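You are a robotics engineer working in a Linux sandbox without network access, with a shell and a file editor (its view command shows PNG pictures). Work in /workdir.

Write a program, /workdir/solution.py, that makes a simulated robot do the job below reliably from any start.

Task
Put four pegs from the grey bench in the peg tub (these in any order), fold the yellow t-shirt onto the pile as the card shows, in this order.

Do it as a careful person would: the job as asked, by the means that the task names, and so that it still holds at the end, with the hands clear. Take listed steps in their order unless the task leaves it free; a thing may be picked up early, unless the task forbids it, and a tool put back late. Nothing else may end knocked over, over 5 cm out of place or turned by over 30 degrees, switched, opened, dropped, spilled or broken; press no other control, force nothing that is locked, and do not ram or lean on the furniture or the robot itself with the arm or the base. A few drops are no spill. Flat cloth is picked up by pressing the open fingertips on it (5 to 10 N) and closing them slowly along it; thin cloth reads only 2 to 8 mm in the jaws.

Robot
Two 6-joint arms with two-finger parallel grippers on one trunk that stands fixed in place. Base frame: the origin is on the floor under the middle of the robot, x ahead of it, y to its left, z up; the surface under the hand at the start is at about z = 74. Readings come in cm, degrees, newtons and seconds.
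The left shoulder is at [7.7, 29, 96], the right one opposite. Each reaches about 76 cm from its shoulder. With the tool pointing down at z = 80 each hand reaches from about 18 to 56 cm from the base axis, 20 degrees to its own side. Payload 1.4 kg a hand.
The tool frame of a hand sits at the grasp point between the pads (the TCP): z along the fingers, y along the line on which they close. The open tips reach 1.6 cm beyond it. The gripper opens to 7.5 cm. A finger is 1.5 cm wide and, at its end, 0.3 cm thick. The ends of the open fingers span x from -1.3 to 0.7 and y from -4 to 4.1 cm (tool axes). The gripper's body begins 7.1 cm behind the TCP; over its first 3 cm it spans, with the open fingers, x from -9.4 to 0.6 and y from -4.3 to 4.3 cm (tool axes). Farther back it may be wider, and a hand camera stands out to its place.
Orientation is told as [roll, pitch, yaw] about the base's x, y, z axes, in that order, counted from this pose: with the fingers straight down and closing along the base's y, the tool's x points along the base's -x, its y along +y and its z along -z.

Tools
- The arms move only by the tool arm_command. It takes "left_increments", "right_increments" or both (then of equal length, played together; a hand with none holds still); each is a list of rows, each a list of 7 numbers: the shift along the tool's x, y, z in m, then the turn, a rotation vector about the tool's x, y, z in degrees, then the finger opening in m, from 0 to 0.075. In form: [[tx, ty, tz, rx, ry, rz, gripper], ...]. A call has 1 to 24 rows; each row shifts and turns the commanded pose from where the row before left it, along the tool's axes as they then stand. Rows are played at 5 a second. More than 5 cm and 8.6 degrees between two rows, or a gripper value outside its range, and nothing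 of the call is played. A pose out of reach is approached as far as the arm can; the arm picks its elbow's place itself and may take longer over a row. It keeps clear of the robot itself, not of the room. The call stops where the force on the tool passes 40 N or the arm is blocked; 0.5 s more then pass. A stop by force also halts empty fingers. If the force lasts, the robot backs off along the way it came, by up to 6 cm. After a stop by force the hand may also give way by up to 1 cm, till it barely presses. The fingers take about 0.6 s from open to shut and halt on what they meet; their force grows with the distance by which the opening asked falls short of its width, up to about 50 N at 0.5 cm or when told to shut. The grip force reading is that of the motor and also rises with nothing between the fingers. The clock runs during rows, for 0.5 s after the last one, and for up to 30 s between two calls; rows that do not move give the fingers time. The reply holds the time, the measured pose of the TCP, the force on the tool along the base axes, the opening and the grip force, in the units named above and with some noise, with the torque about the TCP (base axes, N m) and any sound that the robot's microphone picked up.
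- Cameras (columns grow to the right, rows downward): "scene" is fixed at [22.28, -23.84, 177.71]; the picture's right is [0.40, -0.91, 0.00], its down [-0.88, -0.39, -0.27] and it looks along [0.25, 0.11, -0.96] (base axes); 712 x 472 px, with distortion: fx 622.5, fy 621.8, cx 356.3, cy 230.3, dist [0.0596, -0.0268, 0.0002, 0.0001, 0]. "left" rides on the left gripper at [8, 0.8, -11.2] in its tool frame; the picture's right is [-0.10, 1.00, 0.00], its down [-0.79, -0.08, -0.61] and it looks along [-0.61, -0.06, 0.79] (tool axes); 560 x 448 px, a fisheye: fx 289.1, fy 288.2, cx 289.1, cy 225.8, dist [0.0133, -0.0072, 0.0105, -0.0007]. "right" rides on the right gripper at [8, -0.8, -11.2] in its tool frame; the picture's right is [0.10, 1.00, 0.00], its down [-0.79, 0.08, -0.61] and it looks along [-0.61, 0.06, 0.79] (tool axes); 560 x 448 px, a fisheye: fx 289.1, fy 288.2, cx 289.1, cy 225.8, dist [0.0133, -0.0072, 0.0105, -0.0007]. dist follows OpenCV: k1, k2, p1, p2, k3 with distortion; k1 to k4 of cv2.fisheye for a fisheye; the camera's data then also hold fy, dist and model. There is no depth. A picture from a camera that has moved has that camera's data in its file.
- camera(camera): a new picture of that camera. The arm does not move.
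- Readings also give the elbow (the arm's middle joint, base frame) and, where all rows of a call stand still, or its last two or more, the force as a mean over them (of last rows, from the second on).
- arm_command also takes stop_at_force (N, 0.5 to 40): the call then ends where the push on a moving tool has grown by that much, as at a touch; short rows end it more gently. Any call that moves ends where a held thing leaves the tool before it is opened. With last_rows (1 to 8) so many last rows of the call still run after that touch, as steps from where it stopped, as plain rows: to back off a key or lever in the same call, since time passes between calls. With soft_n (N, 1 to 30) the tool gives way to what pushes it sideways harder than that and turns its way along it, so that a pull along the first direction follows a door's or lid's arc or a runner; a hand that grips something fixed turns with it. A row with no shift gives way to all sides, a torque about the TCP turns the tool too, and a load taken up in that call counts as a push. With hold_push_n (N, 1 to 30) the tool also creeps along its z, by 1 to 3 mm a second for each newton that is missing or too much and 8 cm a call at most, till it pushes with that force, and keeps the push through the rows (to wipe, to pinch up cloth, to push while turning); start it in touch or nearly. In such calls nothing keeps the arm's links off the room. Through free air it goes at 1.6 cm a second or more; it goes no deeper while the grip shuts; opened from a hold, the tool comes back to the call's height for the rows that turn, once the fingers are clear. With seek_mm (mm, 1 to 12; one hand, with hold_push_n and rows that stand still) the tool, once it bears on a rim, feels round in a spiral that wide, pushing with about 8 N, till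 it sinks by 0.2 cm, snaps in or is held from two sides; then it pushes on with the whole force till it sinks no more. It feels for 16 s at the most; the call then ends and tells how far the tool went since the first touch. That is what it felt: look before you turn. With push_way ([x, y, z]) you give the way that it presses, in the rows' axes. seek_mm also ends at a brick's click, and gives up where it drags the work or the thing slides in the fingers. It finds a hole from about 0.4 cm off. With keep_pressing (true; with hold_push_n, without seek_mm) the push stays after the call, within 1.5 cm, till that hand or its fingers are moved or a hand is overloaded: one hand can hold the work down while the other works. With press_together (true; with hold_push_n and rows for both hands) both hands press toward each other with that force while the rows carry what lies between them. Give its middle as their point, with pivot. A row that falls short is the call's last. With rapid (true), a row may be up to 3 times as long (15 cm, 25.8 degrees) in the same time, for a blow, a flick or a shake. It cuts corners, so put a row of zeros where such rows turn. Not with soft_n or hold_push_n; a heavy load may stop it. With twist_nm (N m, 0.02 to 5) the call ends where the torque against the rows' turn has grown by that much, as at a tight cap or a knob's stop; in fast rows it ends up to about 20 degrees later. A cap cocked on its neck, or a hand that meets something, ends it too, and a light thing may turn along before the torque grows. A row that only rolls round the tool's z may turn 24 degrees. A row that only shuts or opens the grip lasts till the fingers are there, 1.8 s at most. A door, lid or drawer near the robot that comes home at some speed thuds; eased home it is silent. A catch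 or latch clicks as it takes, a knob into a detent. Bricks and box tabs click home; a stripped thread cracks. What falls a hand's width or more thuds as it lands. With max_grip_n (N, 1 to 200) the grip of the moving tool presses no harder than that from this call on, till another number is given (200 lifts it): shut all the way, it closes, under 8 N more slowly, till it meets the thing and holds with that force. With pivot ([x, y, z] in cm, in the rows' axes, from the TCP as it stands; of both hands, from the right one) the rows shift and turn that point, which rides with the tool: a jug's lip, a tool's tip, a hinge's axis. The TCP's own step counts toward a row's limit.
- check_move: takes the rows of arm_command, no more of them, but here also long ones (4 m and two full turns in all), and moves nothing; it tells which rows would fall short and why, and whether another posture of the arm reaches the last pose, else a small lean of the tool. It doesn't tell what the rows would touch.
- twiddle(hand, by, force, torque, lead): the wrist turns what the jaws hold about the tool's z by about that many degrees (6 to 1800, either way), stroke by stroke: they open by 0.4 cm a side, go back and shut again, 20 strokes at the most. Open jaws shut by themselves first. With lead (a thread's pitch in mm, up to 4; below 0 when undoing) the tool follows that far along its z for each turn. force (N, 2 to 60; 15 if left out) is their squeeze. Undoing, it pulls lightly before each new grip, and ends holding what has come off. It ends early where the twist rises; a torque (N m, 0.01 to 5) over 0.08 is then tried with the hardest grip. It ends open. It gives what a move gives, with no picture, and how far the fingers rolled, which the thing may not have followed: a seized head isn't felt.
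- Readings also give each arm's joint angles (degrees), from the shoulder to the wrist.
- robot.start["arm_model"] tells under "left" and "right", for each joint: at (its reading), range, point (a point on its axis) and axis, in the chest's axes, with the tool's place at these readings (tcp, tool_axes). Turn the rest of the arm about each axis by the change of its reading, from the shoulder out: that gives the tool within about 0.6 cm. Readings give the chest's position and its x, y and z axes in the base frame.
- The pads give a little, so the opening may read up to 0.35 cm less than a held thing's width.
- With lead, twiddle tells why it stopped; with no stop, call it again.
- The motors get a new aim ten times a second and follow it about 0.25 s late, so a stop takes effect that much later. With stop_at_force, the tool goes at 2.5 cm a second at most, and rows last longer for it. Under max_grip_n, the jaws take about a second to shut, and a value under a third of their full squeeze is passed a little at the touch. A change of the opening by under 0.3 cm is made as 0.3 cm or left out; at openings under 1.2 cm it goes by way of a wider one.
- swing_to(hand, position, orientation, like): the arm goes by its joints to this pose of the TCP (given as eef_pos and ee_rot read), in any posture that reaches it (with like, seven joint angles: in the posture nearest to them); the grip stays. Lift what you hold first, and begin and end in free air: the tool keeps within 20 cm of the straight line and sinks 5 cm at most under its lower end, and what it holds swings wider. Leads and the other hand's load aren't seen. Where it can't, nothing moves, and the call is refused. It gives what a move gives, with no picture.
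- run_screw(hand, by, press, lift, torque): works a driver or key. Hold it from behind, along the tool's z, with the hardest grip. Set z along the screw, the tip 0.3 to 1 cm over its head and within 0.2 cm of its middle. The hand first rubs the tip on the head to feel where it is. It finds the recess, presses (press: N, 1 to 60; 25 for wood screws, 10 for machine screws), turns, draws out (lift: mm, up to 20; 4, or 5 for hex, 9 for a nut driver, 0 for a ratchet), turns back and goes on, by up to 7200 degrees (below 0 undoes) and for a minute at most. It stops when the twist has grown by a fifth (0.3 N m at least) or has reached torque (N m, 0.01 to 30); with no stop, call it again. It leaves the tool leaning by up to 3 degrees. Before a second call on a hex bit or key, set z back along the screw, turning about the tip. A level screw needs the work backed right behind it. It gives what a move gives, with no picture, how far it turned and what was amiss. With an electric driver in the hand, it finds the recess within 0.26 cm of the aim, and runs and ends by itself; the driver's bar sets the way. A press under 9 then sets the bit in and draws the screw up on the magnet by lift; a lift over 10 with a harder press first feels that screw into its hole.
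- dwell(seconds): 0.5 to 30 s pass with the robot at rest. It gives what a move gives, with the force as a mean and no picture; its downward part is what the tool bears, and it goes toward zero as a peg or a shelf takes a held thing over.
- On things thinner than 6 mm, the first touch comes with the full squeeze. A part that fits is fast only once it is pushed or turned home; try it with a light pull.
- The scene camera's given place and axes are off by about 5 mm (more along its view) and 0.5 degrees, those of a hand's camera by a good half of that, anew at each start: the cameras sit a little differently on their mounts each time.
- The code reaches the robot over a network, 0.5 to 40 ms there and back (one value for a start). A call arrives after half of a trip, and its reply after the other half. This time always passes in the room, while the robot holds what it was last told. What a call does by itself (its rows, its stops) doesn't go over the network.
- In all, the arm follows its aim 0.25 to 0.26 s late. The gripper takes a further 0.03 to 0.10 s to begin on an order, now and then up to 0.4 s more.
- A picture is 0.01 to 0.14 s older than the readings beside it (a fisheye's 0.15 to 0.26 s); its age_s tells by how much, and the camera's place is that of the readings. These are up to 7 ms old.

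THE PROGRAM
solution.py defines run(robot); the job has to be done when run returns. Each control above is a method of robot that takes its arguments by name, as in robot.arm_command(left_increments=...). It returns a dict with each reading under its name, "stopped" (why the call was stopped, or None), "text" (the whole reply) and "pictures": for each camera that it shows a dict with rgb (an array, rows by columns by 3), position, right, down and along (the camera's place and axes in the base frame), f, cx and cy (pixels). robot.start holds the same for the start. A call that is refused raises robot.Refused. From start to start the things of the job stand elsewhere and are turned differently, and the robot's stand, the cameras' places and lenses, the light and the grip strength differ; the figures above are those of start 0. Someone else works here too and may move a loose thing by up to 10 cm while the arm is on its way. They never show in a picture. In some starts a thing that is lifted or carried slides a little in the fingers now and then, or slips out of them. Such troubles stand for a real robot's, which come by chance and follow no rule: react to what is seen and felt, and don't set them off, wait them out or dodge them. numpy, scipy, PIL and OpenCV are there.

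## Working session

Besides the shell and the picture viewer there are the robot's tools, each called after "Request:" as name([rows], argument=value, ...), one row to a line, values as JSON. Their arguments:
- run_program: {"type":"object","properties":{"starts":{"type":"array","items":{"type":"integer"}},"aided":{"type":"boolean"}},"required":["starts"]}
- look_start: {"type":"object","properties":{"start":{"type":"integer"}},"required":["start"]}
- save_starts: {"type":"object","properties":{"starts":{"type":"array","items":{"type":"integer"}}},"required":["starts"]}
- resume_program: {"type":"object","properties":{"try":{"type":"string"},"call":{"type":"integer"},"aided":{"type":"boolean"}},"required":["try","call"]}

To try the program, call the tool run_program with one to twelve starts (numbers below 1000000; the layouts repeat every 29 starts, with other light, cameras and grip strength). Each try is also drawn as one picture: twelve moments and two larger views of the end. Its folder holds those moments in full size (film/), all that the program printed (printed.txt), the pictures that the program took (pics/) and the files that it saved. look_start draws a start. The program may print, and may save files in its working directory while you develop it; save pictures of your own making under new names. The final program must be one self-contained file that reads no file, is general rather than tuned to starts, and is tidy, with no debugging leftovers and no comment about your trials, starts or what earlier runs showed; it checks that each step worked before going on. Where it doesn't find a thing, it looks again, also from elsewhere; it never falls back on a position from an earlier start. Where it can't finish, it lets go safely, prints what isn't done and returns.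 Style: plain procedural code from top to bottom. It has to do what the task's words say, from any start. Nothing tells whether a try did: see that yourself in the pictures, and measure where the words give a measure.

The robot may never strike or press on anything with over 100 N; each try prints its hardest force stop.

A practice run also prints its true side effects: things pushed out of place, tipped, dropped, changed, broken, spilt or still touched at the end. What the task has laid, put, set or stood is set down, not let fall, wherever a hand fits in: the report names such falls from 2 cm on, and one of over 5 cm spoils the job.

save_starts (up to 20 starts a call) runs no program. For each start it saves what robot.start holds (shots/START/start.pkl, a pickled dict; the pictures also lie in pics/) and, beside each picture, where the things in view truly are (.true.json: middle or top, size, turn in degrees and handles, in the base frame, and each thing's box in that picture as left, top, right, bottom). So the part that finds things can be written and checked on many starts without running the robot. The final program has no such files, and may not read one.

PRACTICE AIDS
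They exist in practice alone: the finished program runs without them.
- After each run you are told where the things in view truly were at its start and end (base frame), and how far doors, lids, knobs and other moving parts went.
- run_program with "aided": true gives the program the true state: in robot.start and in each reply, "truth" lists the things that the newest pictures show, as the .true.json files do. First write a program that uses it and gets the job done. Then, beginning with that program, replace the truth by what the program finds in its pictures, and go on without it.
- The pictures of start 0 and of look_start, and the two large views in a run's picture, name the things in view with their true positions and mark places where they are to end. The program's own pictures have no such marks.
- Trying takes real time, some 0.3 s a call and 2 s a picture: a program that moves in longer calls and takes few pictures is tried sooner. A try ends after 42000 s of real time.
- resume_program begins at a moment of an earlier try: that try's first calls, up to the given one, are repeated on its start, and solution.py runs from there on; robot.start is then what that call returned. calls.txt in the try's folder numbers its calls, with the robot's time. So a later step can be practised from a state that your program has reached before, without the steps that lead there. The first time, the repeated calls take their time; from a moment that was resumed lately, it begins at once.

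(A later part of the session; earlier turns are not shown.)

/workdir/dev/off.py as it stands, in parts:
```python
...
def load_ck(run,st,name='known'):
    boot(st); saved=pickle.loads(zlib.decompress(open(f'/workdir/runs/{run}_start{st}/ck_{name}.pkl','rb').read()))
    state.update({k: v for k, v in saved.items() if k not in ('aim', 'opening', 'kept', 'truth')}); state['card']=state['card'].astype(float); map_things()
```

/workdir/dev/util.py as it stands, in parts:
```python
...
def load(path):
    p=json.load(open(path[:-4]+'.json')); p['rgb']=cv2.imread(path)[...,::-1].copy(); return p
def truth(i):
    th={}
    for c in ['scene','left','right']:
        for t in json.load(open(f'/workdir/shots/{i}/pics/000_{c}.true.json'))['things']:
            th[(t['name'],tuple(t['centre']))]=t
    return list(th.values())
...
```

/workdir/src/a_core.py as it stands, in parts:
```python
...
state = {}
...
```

View /workdir/tmp/s.png

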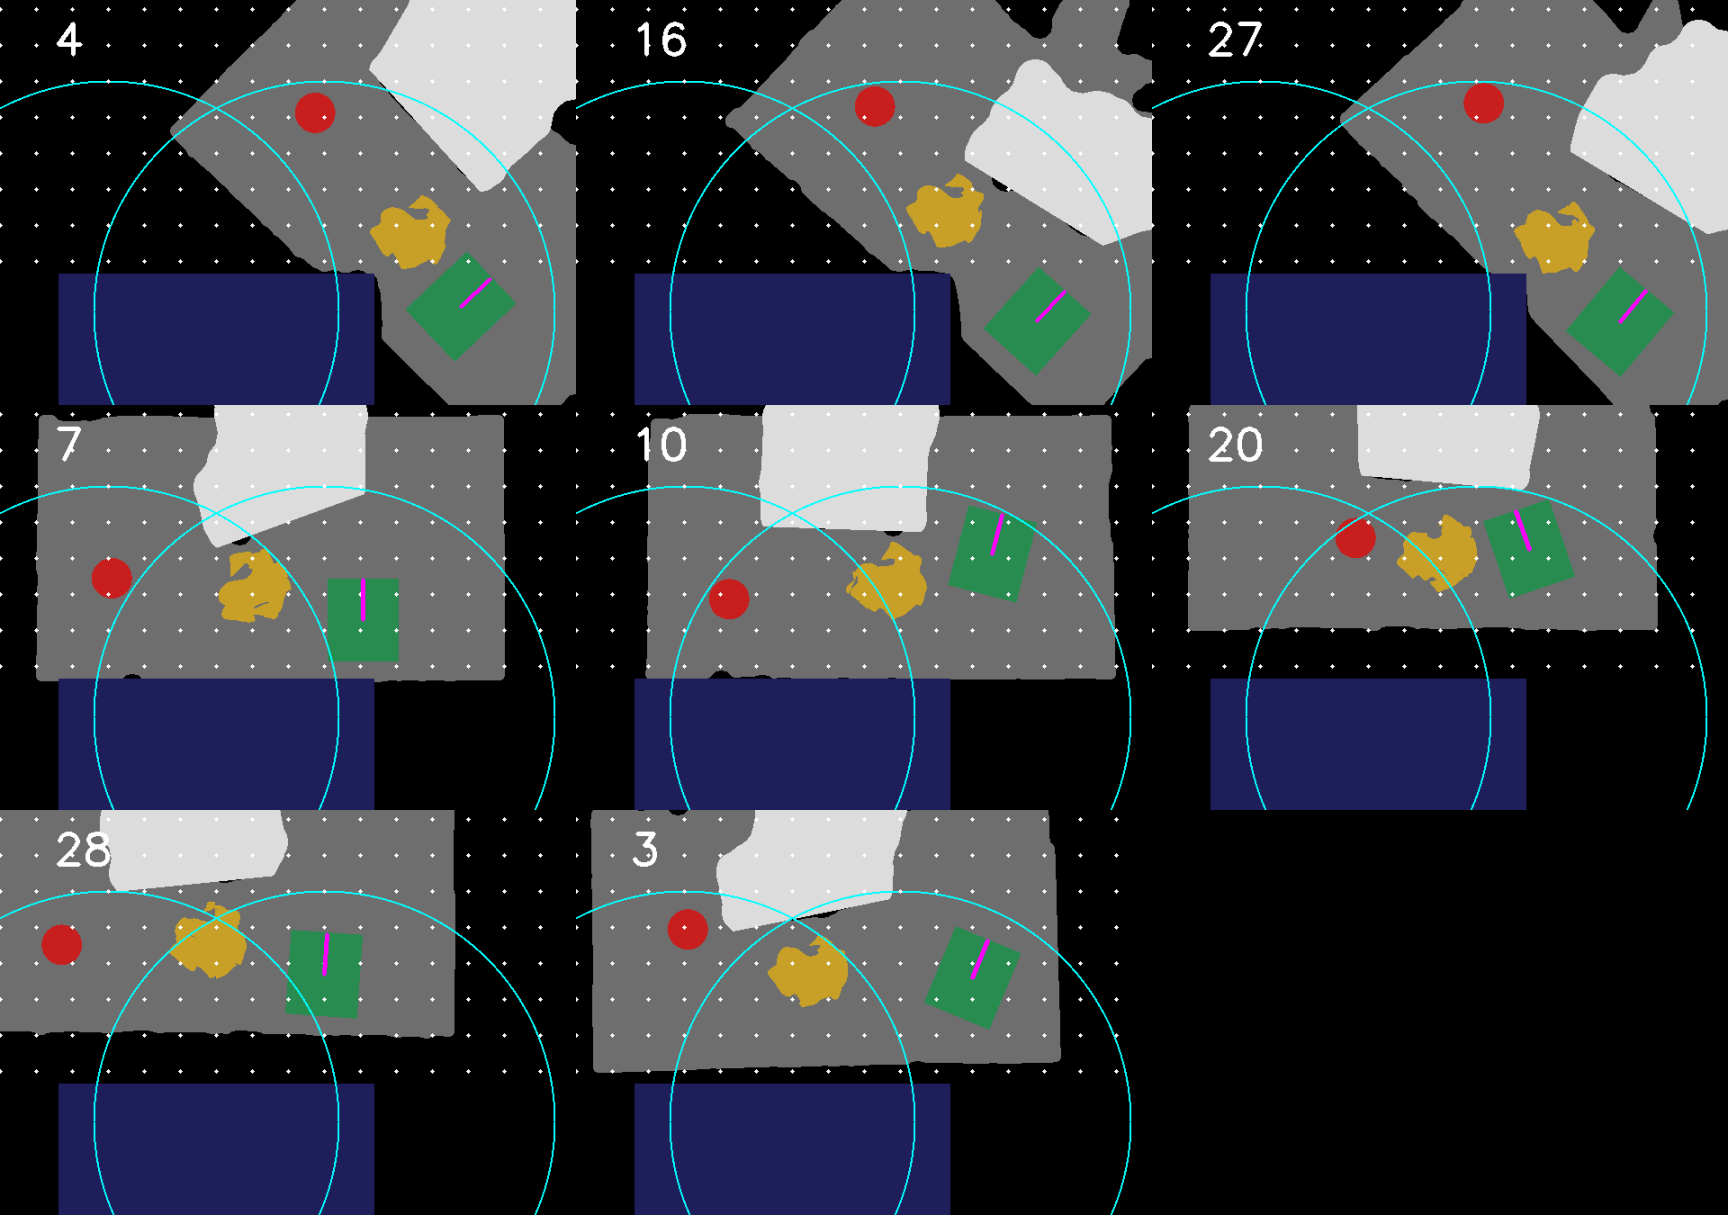

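```bash
cd /workdir; for s in 116 118 121 127 128 144; do echo == $s; sed -n '/checkpoint pegs/,$p' runs/030_start$s/log.txt | grep -n "STOP\|trouble\|carry" | cut -c1-330 | head -14; done; cat runs/030_start121/printed.txt | tail -5; ls runs/030_start121 | head -40
```

```text
== 116
130:521:810/4043 STOP stopped in row 5 (left hand): the arm was blocked (arm near the other arm); the commanded pose is now the measured one []
131:521:810/4043 trouble stopped in row 5 (left hand): the arm was blocked (arm near the other arm); the commanded pose is now the measured one
== 118
68:465:692/2559 STOP stopped in row 11 (left hand): the arm was blocked; the commanded pose is now the measured one []
69:465:692/2559 trouble stopped in row 11 (left hand): the arm was blocked; the commanded pose is now the measured one
70:466:694/2575 STOP stopped in row 2 (left hand): the arm was blocked; the commanded pose is now the measured one []
71:466:694/2575 trouble letting go stopped in row 2 (left hand): the arm was blocked; the commanded pose is now the measured one
77:476:717/2732 STOP stopped in row 5 (left hand): the force on the tool passed its limit at 40 N (the readings are from after the stop); the commanded pose is now the measured one []
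78:476:717/2732 trouble stopped in row 5 (left hand): the force on the tool passed its limit at 40 N (the readings are from after the stop); the commanded pose is now the measured one
90:511:777/2950 STOP stopped in row 3 (left hand): the force on the tool passed its limit at 40 N (the readings are from after the stop); the commanded pose is now the measured one []
91:511:777/2950 trouble stopped in row 3 (left hand): the force on the tool passed its limit at 40 N (the readings are from after the stop); the commanded pose is now the measured one
124:595:908/3566 STOP stopped in row 2 (right hand): the force on the tool passed its limit at 52 N (the readings are from after the stop); the commanded pose is now the measured one []
125:595:908/3566 trouble stopped in row 2 (right hand): the force on the tool passed its limit at 52 N (the readings are from after the stop); the commanded pose is now the measured one
131:621:951/3632 STOP stopped in row 4 (right hand): the force on the tool passed its limit at 42 N (the readings are from after the stop); the commanded pose is now the measured one []
132:621:951/3632 trouble stopped in row 4 (right hand): the force on the tool passed its limit at 42 N (the readings are from after the stop); the commanded pose is now the measured one
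243:926:1462/6038 trouble the hem fold is out of reach
== 121
55:356:557/2179 STOP None ["right hand out of reach, approached as far as the arm can: row 1 (row 1: the arm can't take that pose from this posture; short by 0.0 cm and 5.0 degrees)"]
56:356:557/2179 trouble a move fell short
96:498:838/3420 STOP None ["right hand out of reach, approached as far as the arm can: row 1 (row 1: the arm can't take that pose from this posture; short by 0.0 cm and 4.0 degrees)"]
97:498:838/3420 trouble a move fell short
125:575:968/4096 STOP None ["right hand out of reach, approached as far as the arm can: row 1 (row 1: the arm can't take that pose from this posture; short by 0.0 cm and 8.0 degrees)"]
126:575:968/4096 trouble a move fell short
139:616:1034/4356 STOP stopped in row 4 (right hand): the force on the tool passed its limit at 40 N (the readings are from after the stop); the commanded pose is now the measured one []
140:616:1034/4356 trouble stopped in row 4 (right hand): the force on the tool passed its limit at 40 N (the readings are from after the stop); the commanded pose is now the measured one
158:677:1150/4905 trouble the cloth slipped
159:678:1153/4956 STOP stopped in row 13 (left hand): the force on the tool passed its limit at 52 N (the readings are from after the stop); the commanded pose is now the measured one []
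160:678:1153/4956 trouble letting go stopped in row 13 (left hand): the force on the tool passed its limit at 52 N (the readings are from after the stop); the commanded pose is now the measured one
161:712:1195/5346 STOP None ['right hand out of reach, approached as far as the arm can: row 5 (row 5: joint 4 at its end (1 is at the shoulder); short by 3.5 cm and 2.0 degrees)']
== 127
105:484:783/3362 carry [0.8,-0.1,-1.5,2.2,6.6,10.8] [[44.8,18.2,84.5,-20.6,42.3,77.5,60.2,90.0,36.2],[41.5,16.1,92.8,-23.2,35.1,70.4,74.5,90.0,16.1],[37.1,13.2,100.7,-27.9,26.7,64.9,85.4,90.0,-3.5],[31.7,9.7,108.3,-34.8,9.1,70.5,82.4,91.1,-22.5],[25.4,5.6,115.7,-44.2,0.4,65.0,84.7,93.7,-41.3],[18.3,0.9,123.0,-56.2,-1.9,54.9,85.5
106:484:783/3362 trouble the hands cannot take the cloth that way
309:1041:1756/7529 carry [-3.6,0.9,-0.7,0.3,6.0,10.8] [[49.4,13.5,84.5,-24.7,57.6,49.8,72.6,90.0,44.4],[45.5,12.0,92.8,-26.8,46.8,50.3,79.9,89.9,22.4],[40.4,9.9,100.7,-30.5,32.5,55.5,83.0,90.0,1.0],[34.0,7.3,108.3,-36.2,17.7,59.6,84.8,90.9,-19.8],[26.6,4.3,115.7,-44.6,4.6,60.5,85.1,93.3,-40.2],[18.3,0.9,123.0,-56.2,-1.9,54.9,85.
310:1041:1756/7529 trouble the hands cannot take the cloth that way
319:    carry({hand: aim_point(hand) + (points[hand] - aim_point(hand)) * shares for hand in points}, yaws)
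321:  File "solution.py", line 1186, in carry
== 128
188:729:1210/5433 carry [0.4,0.9,-1.1,1.8,6.6,10.1] [[55.0,-13.6,82.7,-41.8,69.2,40.5,25.3,89.9,2.0],[56.6,-10.9,89.7,-38.8,66.5,29.7,38.8,90.1,-2.2],[58.6,-7.3,96.4,-34.8,57.6,34.6,37.8,90.4,-6.3],[61.2,-2.9,102.8,-29.9,51.9,34.3,37.8,90.8,-10.5],[64.2,2.2,109.1,-24.2,41.2,48.2,22.6,91.2,-14.9],[67.5,7.9,115.3,-18.0,46.4,29.6,3
189:729:1210/5433 trouble the hands cannot take the cloth that way
== 144
34:338:505/1946 STOP None ['left hand out of reach, approached as far as the arm can: row 1 (row 1: the arm is stretched; short by 0.0 cm and 3.0 degrees)']
35:338:505/1946 trouble a move fell short
74:447:686/2916 STOP None ['right hand out of reach, approached as far as the arm can: row 1 (row 1: the arm is stretched; short by 0.0 cm and 4.0 degrees)']
75:447:686/2916 trouble a move fell short
100:513:796/3470 STOP None ['right hand out of reach, approached as far as the arm can: row 1 (row 1: the arm is stretched; short by 0.0 cm and 5.0 degrees)']
101:513:796/3470 trouble a move fell short
126:575:904/4023 STOP None ["right hand out of reach, approached as far as the arm can: row 1 (row 1: the arm can't take that pose from this posture; short by 0.0 cm and 8.0 degrees)"]
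127:575:904/4023 trouble a move fell short
136:601:942/4313 trouble the cloth slipped
152:642:1002/4557 trouble the cloth could not be pinched
181:714:1111/4999 trouble the cloth could not be pinched
224:812:1274/5884 trouble the cloth could not be pinched
281:953:1493/6711 trouble the cloth could not be pinched
299:998:1561/6916 trouble the cloth slipped
Stopped, as a move fell short. Not done: fold the shirt; lay the shirt on the pile; put the pile and the tub back.
calls.txt
ck_known.pkl
ck_pegs.pkl
film
film.png
log.txt
pics
printed.txt
solution.py
top01.pkl
top02.pkl
top03.pkl
top04.pkl
top05.pkl
top06.pkl
top07.pkl
top08.pkl
top09.pkl
top10.pkl
top11.pkl
top12.pkl
top13.pkl
top14.pkl
top15.pkl
views.pkl
```

```bash
cd /workdir; sed -n '/checkpoint pegs/,$p' runs/030_start118/log.txt | sed -n 52,78p | cut -c1-200; sed -n 464,468p runs/030_start118/calls.txt | cut -c1-700; echo; sed -n '/checkpoint pegs/,$p' runs/030_start121/log.txt | sed -n 148,165p | cut -c1-200;  sed -n '/checkpoint pegs/,$p' runs/030_start144/log.txt | sed -n 138,153p | cut -c1-200; grep -h calibrated runs/030_start1{18,44}/log.txt
```

```text
444:659/2216 face up False 175.6 True
450:666/2224 shifts [0.0,0.5,0.0] [0.2,0.0,0.0]
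452:669/2232 press [0.0,0.0,0.4] [0.3,-0.2,0.2]
453:670/2243 press [0.0,0.0,0.3] [0.3,-0.2,0.6]
454:672/2265 shut 0.0 0.3
456:674/2292 press [0.0,0.1,0.2]
457:675/2306 press [0.0,0.0,0.3]
458:676/2321 press [-0.0,0.0,0.7]
459:681/2418 shut 0.5 0.3
460:685/2472 span 21.4 -0.4
461:686/2482 span 24.4 -0.1
462:687/2495 span 27.4 0.4
463:688/2508 span 30.4 1.2
464:689/2520 span 33.4 2.5
464:689/2520 taut 30.4 False
464:689/2521 lay two 30.4 [25.8,3.0] 0.0 0.1
465:692/2559 STOP stopped in row 11 (left hand): the arm was blocked; the commanded pose is now the measured one []
465:692/2559 trouble stopped in row 11 (left hand): the arm was blocked; the commanded pose is now the measured one
466:694/2575 STOP stopped in row 2 (left hand): the arm was blocked; the commanded pose is now the measured one []
466:694/2575 trouble letting go stopped in row 2 (left hand): the arm was blocked; the commanded pose is now the measured one
467:697/2608 strip right [41.2,-38.0] 90.0 -0.6
474:710/2726 seen 6 area 542 0.4 78.3
474:710/2727 hem 0
474:710/2727 pair [[46.3,7.3],[42.0,-39.2]] False
474:710/2727 lay two 42.7 [25.8,3.0] 0.0 0.1
476:717/2732 STOP stopped in row 5 (left hand): the force on the tool passed its limit at 40 N (the readings are from after the stop); the commanded pose is now the measured one []
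476:717/2732 trouble stopped in row 5 (left hand): the force on the tool passed its limit at 40 N (the readings are from after the stop); the commanded pose is now the measured one
464 688.7 s arm_command
465 692.2 s arm_command
466 693.9 s arm_command
467 697.4 s arm_command
468 699.9 s arm_command

641:1078/4537 strip right [51.2,11.8] -90.0 -0.6
645:1087/4544 shifts [0.0,-0.2,0.0]
647:1090/4564 press [-0.1,-0.0,0.4]
648:1096/4669 shut 0.4
667:1133/4817 seen 15 area 558 0.4 79.6
667:1133/4817 hem 0.0
667:1133/4817 face up False 187.9 True
673:1142/4824 shifts [0.2,0.2,0.0] [0.5,-0.2,0.0]
675:1145/4837 press [0.0,-0.3,0.4] [0.1,0.2,0.4]
676:1146/4857 shut 0.2 0.3
677:1150/4905 trouble the cloth slipped
678:1153/4956 STOP stopped in row 13 (left hand): the force on the tool passed its limit at 52 N (the readings are from after the stop); the commanded pose is now the measured one []
678:1153/4956 trouble letting go stopped in row 13 (left hand): the force on the tool passed its limit at 52 N (the readings are from after the stop); the commanded pose is now the measured one
712:1195/5346 STOP None ['right hand out of reach, approached as far as the arm can: row 5 (row 5: joint 4 at its end (1 is at the shoulder); short by 3.5 cm and 2.0 degrees)']
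712:1195/5346 Traceback (most recent call last):
  File "solution.py", line 1908, in run
    fold, collar = fold_shirt()
                   ~~~~~~~~~~^^
622:976/4367 hem 0
622:976/4367 strip right [45.0,22.5] -65.0 5.0
627:986/4374 shifts [-0.2,-0.5,0.0]
629:989/4385 press [-1.0,-2.8,0.0]
630:990/4396 press [-1.1,-2.8,0.5]
631:990/4408 shut 0.0
633:993/4427 press [-1.0,-3.0,0.0]
634:994/4439 press [-1.1,-3.0,0.6]
635:994/4451 press [-1.1,-3.0,0.9]
636:996/4465 shut 0.0
638:998/4490 press [-1.0,-3.1,0.0]
639:999/4502 press [-1.1,-3.2,0.6]
640:1000/4514 press [-1.1,-3.2,1.1]
641:1001/4536 shut 0.0
642:1002/4557 trouble the cloth could not be pinched
662:1034/4585 seen 13 area 599 0.4 79.6
99:126/201 calibrated 27 0.2 [3.7,3.7,-1.7,7.5,1.4,-0.4,-0.4,-0.2,-0.1,1.3,0.9,-0.0,-0.2,-1.3,1.8,-0.1,-0.1,0.0] [44.2,-60.4,77.4]
96:121/204 calibrated 29 0.2 [-1.2,-0.5,0.1,-0.6,-0.4,0.3,-0.6,0.0,-0.0,-1.3,1.5,-0.8,2.5,1.6,-0.8,0.0,-0.2,-0.0] [42.0,-29.3,77.4]
```

View /workdir/runs/030_start121/film.png

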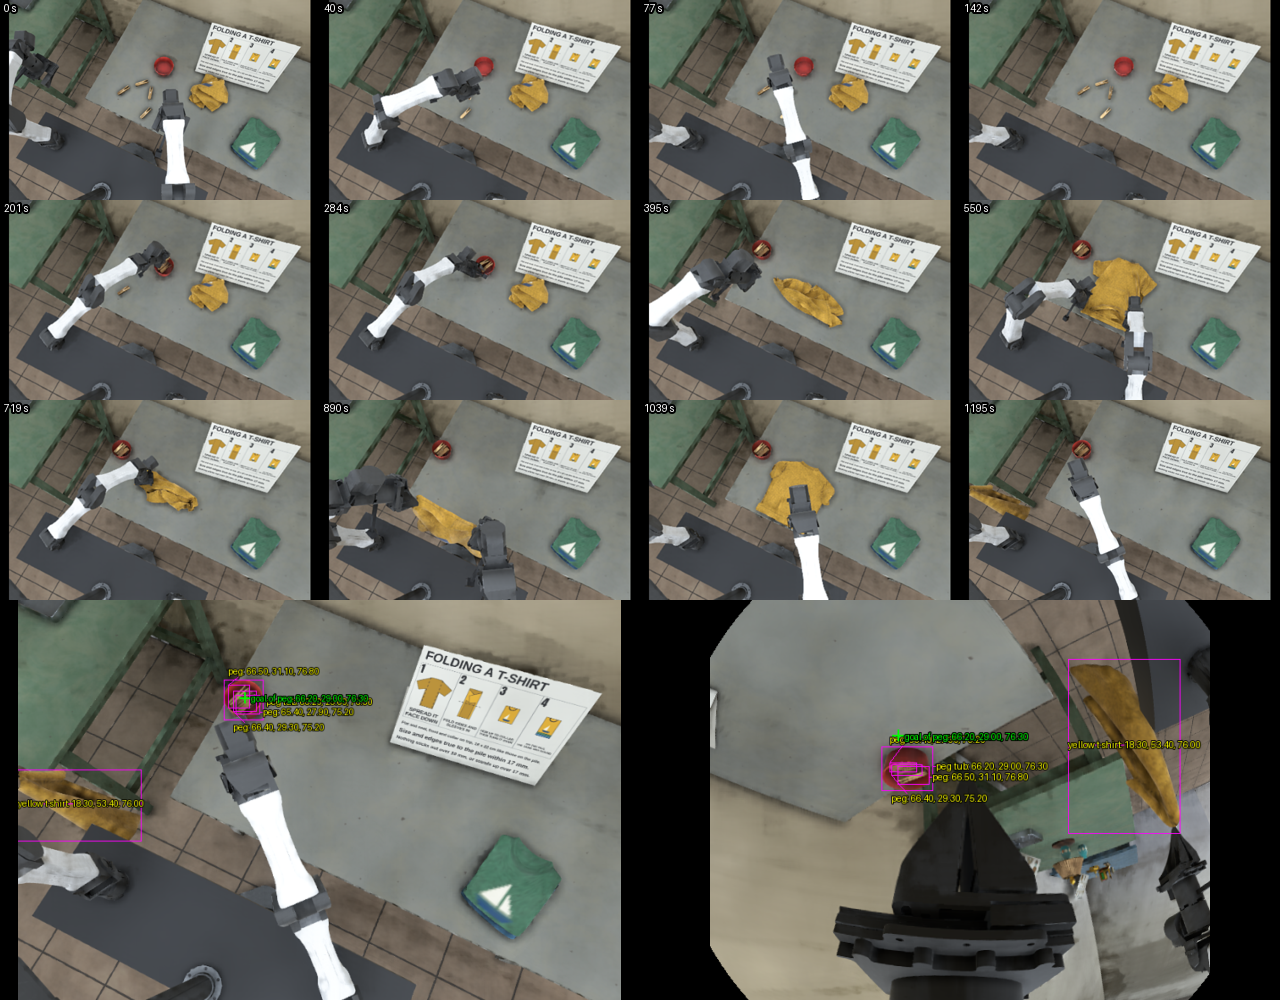

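```bash
cd /workdir; grep -h "STOP" runs/*/log.txt | sed 's/^[^ ]* //; s/[0-9.]\+/N/g' | cut -c1-170 | sort | uniq -c | sort -rn | head -30; grep -h " shut " runs/03*/log.txt | awk '{for(i=3;i<=NF;i++) print $i}' | sort | uniq -c; python3 - <<'E'
import pickle
s=pickle.load(open('/workdir/shots/0/start.pkl','rb')); print(s['text'][:1500]); print([k for k in s])
E
sed -n '/checkpoint pegs/,$p' runs/030_start144/log.txt | sed -n 124,138p | cut -c1-200; sed -n 596,606p runs/030_start144/calls.txt; grep -l "left the\|slipped out\|leaves the" -r runs/*/printed.txt runs/*/log.txt | head
```

```text
     16 STOP None ['left hand out of reach, approached as far as the arm can: row N (row N: the arm would meet the other arm; short by N cm and N degrees)']
     10 STOP stopped in row N (left hand): the force on the tool passed its limit at N N (the readings are from after the stop); the commanded pose is now the measured one []
     10 STOP None ['right hand out of reach, approached as far as the arm can: row N (row N: the arm would meet the other arm; short by N cm and N degrees)']
      7 STOP stopped in row N (right hand): the force on the tool passed its limit at N N (the readings are from after the stop); the commanded pose is now the measured one []
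      6 STOP None ["left hand out of reach, approached as far as the arm can: row N (row N: the arm would meet the robot's body; short by N cm and N degrees)"]
      5 STOP None ["right hand out of reach, approached as far as the arm can: row N (row N: the arm can't take that pose from this posture; short by N cm and N degrees)"]
      4 STOP None ['right hand out of reach, approached as far as the arm can: row N (row N: the arm is stretched; short by N cm and N degrees)']
      2 STOP stopped in row N (left hand): the held thing left the tool; the commanded pose is now the measured one []
      2 STOP stopped in row N (left hand): the arm was blocked; the commanded pose is now the measured one []
      1 STOP stopped in row N (right hand): the held thing left the tool; the commanded pose is now the measured one []
      1 STOP stopped in row N (right hand): the arm was blocked (forearm on the other arm); the commanded pose is now the measured one ['right hand out of reach, approached as fa
      1 STOP stopped in row N (left hand): the force on the tool passed its limit at N N (the readings are from after the stop); the commanded pose is now the measured one
      1 STOP stopped in row N (left hand): the arm was blocked (forearm on the other arm); the commanded pose is now the measured one []
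      1 STOP stopped in row N (left hand): the arm was blocked (arm near the other arm); the commanded pose is now the measured one []
      1 STOP stopped in row N (left hand): the arm was blocked (arm near the other arm); the commanded pose is now the measured one ['right hand out of reach, approached as far a
      1 STOP None ['right hand out of reach, approached as far as the arm can: row N (row N: joint N at its end (N is at the shoulder); short by N cm and N degrees)']
      1 STOP None ['left hand out of reach, approached as far as the arm can: row N (row N: the arm would meet the other arm; short by N cm and N degrees)', 'right hand out of re
      1 STOP None ['left hand out of reach, approached as far as the arm can: row N (row N: the arm is stretched; short by N cm and N degrees)']
      1 STOP None ['left hand out of reach, approached as far as the arm can: row N (row N: joint N at its end (N is at the shoulder); short by N cm and N degrees)']
      1 STOP None ["left hand out of reach, approached as far as the arm can: row N (row N: the arm can't take that pose from this posture; short by N cm and N degrees)"] [-N,N,N
      1 STOP None ["left hand out of reach, approached as far as the arm can: row N (row N: the arm can't take that pose from this posture; short by N cm and N degrees)"]
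     36 0.0
      5 0.1
     82 0.2
    133 0.3
     89 0.4
     35 0.5
     39 0.6
     17 0.7
      9 0.8
time: 0.0
left_eef_pos: [30.86, 12.53, 97.3]
left_ee_rot: [-0.2, 0.2, -0.3]
left_wrist_force: [0.4, 0.4, -0.2]
left_ft_torque: [0.02, -0.04, 0.03]
left_width: 7.49
left_gripper_force: 0.1
left_joint angles: [30.7, 15.1, 0.0, 89.1, 75.9, 89.7, 30.4]
left_elbow: [13.6, 25.49, 121.5]
right_eef_pos: [33.96, -19.86, 97.29]
right_ee_rot: [0.2, 0.4, 0.3]
right_wrist_force: [-0.7, 0.1, -0.5]
right_ft_torque: [-0.01, 0.0, 0.0]
right_width: 7.49
right_gripper_force: 0.2
right_joint angles: [17.3, 15.0, 0.0, 89.2, 76.1, 89.7, 17.0]
right_elbow: [14.4, -27.39, 121.49]
chest position: [0.0, 0.01, 96.01]
chest axes: [[1.0, -0.0002, 0.0], [0.0002, 1.0, 0.0], [0.0, 0.0, 1.0]]
['stopped', 'text', 'time', 'left_eef_pos', 'left_ee_rot', 'left_wrist_force', 'left_ft_torque', 'left_width', 'left_gripper_force', 'left_joint angles', 'left_elbow', 'right_eef_pos', 'right_ee_rot', 'right_wrist_force', 'right_ft_torque', 'right_width', 'right_gripper_force', 'right_joint angles', 'right_elbow', 'chest position', 'chest axes', 'pictures', 'arm_model']
572:895/3892 taut 54.8 False
572:895/3892 lay two 54.8 [32.2,14.5] -5.0 24.5
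575:904/4023 STOP None ["right hand out of reach, approached as far as the arm can: row 1 (row 1: the arm can't take that pose from this posture; short by 0.0 cm and 8.0 degrees)"]
575:904/4023 trouble a move fell short
589:920/4143 seen 11 area 954 0.7 76.3
589:920/4143 hem 0
589:920/4143 strip right [45.0,22.5] -65.0 5.0
593:927/4149 shifts [-0.8,-0.2,0.0]
595:930/4159 press [-1.2,-3.1,-0.3]
596:931/4174 press [-1.7,-3.2,-0.1]
597:932/4187 press [-2.2,-3.2,0.2]
599:934/4208 shut 0.1
601:942/4313 trouble the cloth slipped
622:976/4367 seen 12 area 605 0.4 79.7
622:976/4367 hem 0
596 930.7 s arm_command
597 931.6 s arm_command
598 932.5 s arm_command
599 933.5 s arm_command
600 937.8 s arm_command
601 941.7 s arm_command
602 942.8 s arm_command
603 943.7 s arm_command
604 949.1 s arm_command
605 950.0 s arm_command
606 953.1 s arm_command
runs/016_start8/log.txt
runs/030_start118/log.txt
```

```bash
cd /workdir; grep -h "STOP None" runs/*/log.txt | cut -c1-260 | sed 's/hand out of reach, approached as far as the arm can//' | awk 'NR%2==0' | head -30; grep -rh -A3 "out of reach" runs/01[0-3]*/log.txt runs/00*/printed.txt 2>/dev/null | cut -c1-400 | head -20
```

```text
632:826/2641 STOP None ['left : row 1 (row 1: the arm would meet the other arm; short by 1.8 cm and 7.0 degrees)']
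634:828/2653 STOP None ['left : row 1 (row 1: the arm would meet the other arm; short by 3.9 cm and 2.0 degrees)']
540:567/1214 STOP None ['left : row 1 (row 1: the arm would meet the other arm; short by 3.1 cm and 0.0 degrees)']
602:754/2023 STOP None ['left : row 1 (row 1: the arm would meet the other arm; short by 3.1 cm and 0.0 degrees)']
835:1156/3509 STOP None ['left : row 1 (row 1: the arm would meet the other arm; short by 2.8 cm and 0.0 degrees)']
777:956/2688 STOP None ['left : row 1 (row 1: the arm would meet the other arm; short by 0.5 cm and 0.0 degrees)']
651:817/2050 STOP None ['left : row 2 (row 2: the arm would meet the other arm; short by 2.7 cm and 3.0 degrees)']
653:819/2063 STOP None ['right : row 1 (row 1: the arm would meet the other arm; short by 4.5 cm and 4.0 degrees)']
849:984/3018 STOP None ['right : row 7 (row 7: the arm would meet the other arm; short by 3.4 cm and 4.0 degrees)']
416:468/1032 STOP None ["right : row 1 (row 1: the arm can't take that pose from this posture; short by 0.0 cm and 5.0 degrees)"]
552:682/1811 STOP None ['left : row 2 (row 2: the arm would meet the other arm; short by 1.3 cm and 6.0 degrees)']
555:685/1828 STOP None ['right : row 1 (row 1: the arm would meet the other arm; short by 4.9 cm and 1.0 degrees)']
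763:981/2841 STOP None ['left : row 2 (row 2: the arm would meet the other arm; short by 2.6 cm and 6.0 degrees)']
765:983/2855 STOP None ['left : row 1 (row 1: the arm would meet the other arm; short by 3.2 cm and 0.0 degrees)']
193:266/338 STOP None ["left : row 2 (row 2: the arm would meet the robot's body; short by 1.3 cm and 0.0 degrees)"]
289:392/439 STOP None ["left : row 2 (row 2: the arm would meet the robot's body; short by 1.3 cm and 0.0 degrees)"]
385:519/529 STOP None ["left : row 2 (row 2: the arm would meet the robot's body; short by 1.2 cm and 0.0 degrees)"]
498:838/3420 STOP None ["right : row 1 (row 1: the arm can't take that pose from this posture; short by 0.0 cm and 4.0 degrees)"]
712:1195/5346 STOP None ['right : row 5 (row 5: joint 4 at its end (1 is at the shoulder); short by 3.5 cm and 2.0 degrees)']
447:686/2916 STOP None ['right : row 1 (row 1: the arm is stretched; short by 0.0 cm and 4.0 degrees)']
575:904/4023 STOP None ["right : row 1 (row 1: the arm can't take that pose from this posture; short by 0.0 cm and 8.0 degrees)"]
1039:1628/7218 STOP None ['right : row 1 (row 1: the arm is stretched; short by 0.0 cm and 4.0 degrees)']
165:848/822 STOP None ["left : row 1 (row 1: the arm can't take that pose from this posture; short by 0.0 cm and 5.0 degrees)"]
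```

```bash
cd /workdir; for s in 117 124 129 133; do echo == $s; python3 - <<E
import sys; sys.path.insert(0,'dev')
from off import *
load_ck('030',$s,'pegs'); print('home',state['pile_home'].round(1))
import util; print([(t['name'][7:11],t['centre'],t.get('yaw')) for t in util.truth($s%29) if 'folded' in t['name']])
E
sed -n '/checkpoint hem/,$p' runs/030_start$s/log.txt | grep -v "press\|shifts\|seen\| pile \[" | sed "s/, None, None//g; s/('yellow.*//; s/('t-sh.*//" | cut -c1-170; done
```

```text
== 117
home [ 48.6 -72.1 -21.4  20.5  17.2]
[]
728:1125/5576 checkpoint hem
728:1125/5577 dock [44.5,-28.2] 0.0 49.7
732:1135/5587 dragged right [48.6,-72.1] [-1.3,13.9] [1.6,-1.7,0.9]
736:1138/5591 slid ('gree', [49.9, -60.4, 77.1], -91.0) ('blue', [49.7, -61.4, 75.0], -94.0) 
740:1145/5599 dragged right [49.0,-59.6] [-2.0,13.9] [1.4,-1.9,0.8]
744:1148/5603 slid ('gree', [49.4, -48.1, 77.1], -89.0) ('blue', [49.3, -49.1, 75.0], -92.0) 
748:1154/5610 dragged right [48.2,-47.1] [-2.7,13.7] [0.8,-1.9,1.0]
752:1158/5615 slid ('gree', [47.2, -36.2, 77.1], -88.0) ('blue', [47.2, -37.1, 75.0], -90.0) 
752:1158/5615 checkpoint docked
761:1173/5659 shut 0.5 0.6
764:1183/5799 laid [0.3,-0.0,0.5] [0.2,-0.2,0.1] 0.5 0.6
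775:1199/5832 stack ('gree', [47.2, -36.2, 77.1], -88.0) ('blue', [47.2, -37.1, 75.0], -90.0) 
775:1199/5832 off [-0.3,-0.8,-3.6,-0.1,2.9]
775:1199/5832 checkpoint pile
778:1208/5858 pushed right [24.7,54.7,82.5,51.1,110.5,-67.4] 260.6 [-0.5,-14.0,-13.0,0.0,0.0] [-0.2,-0.1,0.3]
786:1217/5869 stack ('gree', [46.3, -50.8, 77.1], -101.0) ('blue', [46.5, -50.9, 75.0], -99.0) 
786:1217/5869 pile now [44.8,-49.7,-17.6,20.6,17.4]
789:1226/5894 pushed right [4.8,54.6,82.8,51.4,110.3,-66.0] 260.6 [0.1,-14.0,8.1,0.0,0.0] [0.0,-0.1,0.3]
797:1236/5905 stack ('gree', [44.7, -64.9, 77.1], -102.0) ('blue', [45.0, -65.0, 75.0], -99.0) 
797:1236/5905 pile now [42.7,-63.7,-1.5,20.6,17.4]
800:1244/5927 pushed right [-16.1,39.6,113.0,21.6,111.3,-105.7] 257.4 [2.2,-8.3,-11.2,0.0,0.0] [-0.2,-0.2,0.7]
808:1254/5943 stack ('gree', [46.7, -73.7, 77.1], -100.0) ('blue', [47.1, -71.1, 75.0], -96.0) 
808:1254/5943 pile now [45.1,-72.5,-7.4,20.6,17.4]
811:1259/5954 pushed right [-70.7,48.2,95.0,11.8,50.0,-54.0] -9.4 [3.5,0.4,-2.0,0.0,0.0] [-0.1,-0.3,0.3]
819:1267/5967 stack ('gree', [49.3, -73.8, 77.1], -101.0) ('blue', [49.6, -71.3, 75.0], -96.0) 
819:1267/5967 pile now [48.1,-72.5,-10.5,20.6,17.4]
829:1283/5979 rim left 0.4 [65.0,25.0] [52.3,-12.5] [3.4,70.7,41.6,60.0,98.8,-71.6]
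== 124
home [ 46.2 -52.8 -14.4  21.   17.5]
[]
495:806/3123 checkpoint hem
495:806/3124 dock [43.8,-27.8] 0.0 27.4
499:815/3135 dragged right [46.2,-52.8] [-1.4,13.9] [1.0,-1.5,1.0]
503:819/3139 slid ('gree', [46.7, -40.6, 77.1], -88.0) ('blue', [46.9, -42.2, 75.0], -92.0) 
507:825/3148 dragged right [45.8,-40.5] [-2.2,13.8] [-0.0,-1.9,1.2]
514:832/3155 slid ('gree', [44.3, -28.9, 77.1], -89.0) ('blue', [44.4, -30.6, 75.0], -93.0) 
514:832/3156 checkpoint docked
523:846/3220 shut 0.6 0.6
525:856/3386 laid [0.8,-0.0,0.6] [0.3,-0.1,0.4] 0.5 0.6
535:877/3515 stack ('gree', [44.3, -28.8, 77.1], -89.0) ('blue', [44.4, -30.5, 75.0], -93.0) 
535:877/3515 off [0.3,-0.4,1.7,0.7,4.0]
535:877/3515 checkpoint pile
538:885/3555 pushed right [34.9,57.6,76.9,58.5,107.9,-53.1] 267.6 [1.6,-13.9,-2.4,0.0,0.0] [-0.0,0.2,0.2]
546:894/3579 stack ('gree', [44.9, -42.4, 77.1], -96.0) ('blue', [45.2, -42.8, 75.0], -95.0) 
546:894/3579 pile now [43.2,-41.9,-8.2,21.0,17.8]
549:902/3615 pushed right [18.3,46.9,98.5,44.9,109.6,-61.7] 267.6 [2.9,-10.9,5.8,0.0,0.0] [-0.1,-0.0,0.3]
557:912/3636 stack ('gree', [46.6, -53.2, 77.1], -96.0) ('blue', [46.8, -53.2, 75.0], -94.0) 
557:912/3636 pile now [45.1,-53.0,-6.7,21.0,17.8]
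567:928/3648 rim left 0.6 [45.5,41.9] [46.7,23.7] [13.4,25.9,124.4,20.0,92.3,103.2]
== 129
home [ 50.5 -48.7  27.7  20.9  17.4]
[]
501:786/3020 checkpoint hem
501:786/3022 dock [47.2,-31.2] 15.0 18.6
506:797/3034 dragged right [50.5,-48.7] [-2.5,13.8] [0.2,-1.3,0.9]
510:801/3038 slid ('gree', [49.2, -36.8, 77.1], -77.0) ('blue', [49.4, -37.0, 75.0], -80.0) 
510:801/3039 checkpoint docked
520:816/3117 shut 0.4 0.6
523:826/3323 laid [0.1,0.3,0.3] [0.3,0.3,0.2] 0.4 0.6
534:843/3362 stack ('gree', [49.1, -36.8, 77.1], -77.0) ('blue', [49.4, -37.0, 75.0], -80.0) 
534:843/3362 off [-0.3,-1.3,-0.3,-0.5,2.3]
534:843/3362 checkpoint pile
537:852/3389 pushed right [24.4,48.2,95.5,40.5,111.6,-78.8] 285.7 [2.3,-12.2,1.7,0.0,0.0] [0.0,0.3,0.0]
545:862/3399 stack ('gree', [51.7, -48.8, 77.1], -76.0) ('blue', [51.9, -48.3, 75.0], -76.0) 
545:862/3399 pile now [50.2,-48.8,15.6,21.2,17.7]
555:878/3412 rim left 0.4 [55.8,37.2] [52.8,20.2] [7.1,40.6,98.6,31.6,93.8,111.8]
== 133
home [ 54.6 -59.4  36.2  20.9  17.3]
[]
655:1083/4879 checkpoint hem
655:1083/4880 dock [50.5,-30.5] 25.0 29.7
660:1097/4892 dragged right [54.6,-59.4] [-2.0,13.9] [0.3,-1.4,0.8]
664:1102/4898 slid ('gree', [53.3, -47.3, 77.1], -73.0) ('blue', [53.5, -47.7, 75.0], -76.0) 
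668:1109/4906 dragged right [52.5,-47.3] [-1.7,13.9] [-0.0,-1.5,1.0]
675:1116/4914 slid ('gree', [51.4, -35.4, 77.1], -67.0) ('blue', [51.6, -36.3, 75.0], -70.0) 
679:1122/4921 dragged right [50.5,-35.3] [0.0,5.3] [-0.0,-1.5,0.9]
683:1126/4925 slid ('gree', [51.2, -32.0, 77.1], -67.0) ('blue', [51.4, -33.0, 75.0], -70.0) 
683:1126/4926 checkpoint docked
692:1140/4975 shut 0.4 0.6
695:1150/5221 laid [0.2,-0.2,0.4] [0.3,0.2,0.1] 0.3 0.5
706:1172/5325 stack ('gree', [51.2, -32.0, 77.1], -67.0) ('blue', [51.4, -33.0, 75.0], -70.0) 
706:1172/5325 off [0.6,-0.1,0.3,-0.0,3.2]
706:1172/5325 checkpoint pile
709:1181/5355 pushed right [29.4,50.1,91.7,39.7,112.0,-86.1] 294.2 [2.1,-13.8,-1.6,0.0,0.0] [0.3,-0.1,0.6]
717:1191/5373 stack ('gree', [55.1, -45.7, 77.1], -69.0) ('blue', [54.3, -43.8, 75.0], -66.0) 
717:1191/5373 pile now [53.6,-46.0,25.3,21.0,17.3]
720:1198/5402 pushed right [8.3,44.4,101.4,17.3,133.5,66.3] 294.2 [1.0,-13.5,-1.1,0.0,0.0] [0.7,0.3,0.6]
728:1206/5422 stack ('gree', [60.3, -58.7, 77.1], -56.0) ('blue', [58.7, -56.3, 75.0], -52.0) 
728:1206/5422 pile now [59.7,-58.6,36.4,21.0,17.3]
728:1206/5422 Traceback (most recent call last):
  File "solution.py", line 1915, in run
    push_pile_home(off)
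    ~~~~~~~~~~~~~~^^^^^
  File "solution.py", line 1888, in push_pile_home
    raise Trouble("the pile is not back in its place")
<run_path>.Trouble: the pile is not back in its place
```

```bash
cd /workdir; cat dev/ed.py; cp -r src tmp/src_033; python3 - <<'E'
import sys; sys.path.insert(0,'dev')
from ed import *
A,B,E,F,G,D='a_core','b_sight','e_cloth','f_fold','g_pile','d_pegs'
import inspect; print(inspect.signature(sub), inspect.signature(cut))
E
```

```text
def sub(f,*pairs):
    if isinstance(pairs[0],str): pairs=[pairs]
    f='/workdir/'+f; s=open(f).read()
    for a,b in pairs:
        assert s.count(a)==1,(f,a,s.count(a)); s=s.replace(a,b)
    open(f,'w').write(s)
def cut(f,a,b,new):
    f='/workdir/'+f; s=open(f).read(); i=s.index(a); j=s.index(b,i+1) if b else len(s); open(f,'w').write(s[:i]+new+s[j:])
(f, *pairs) (f, a, b, new)
```

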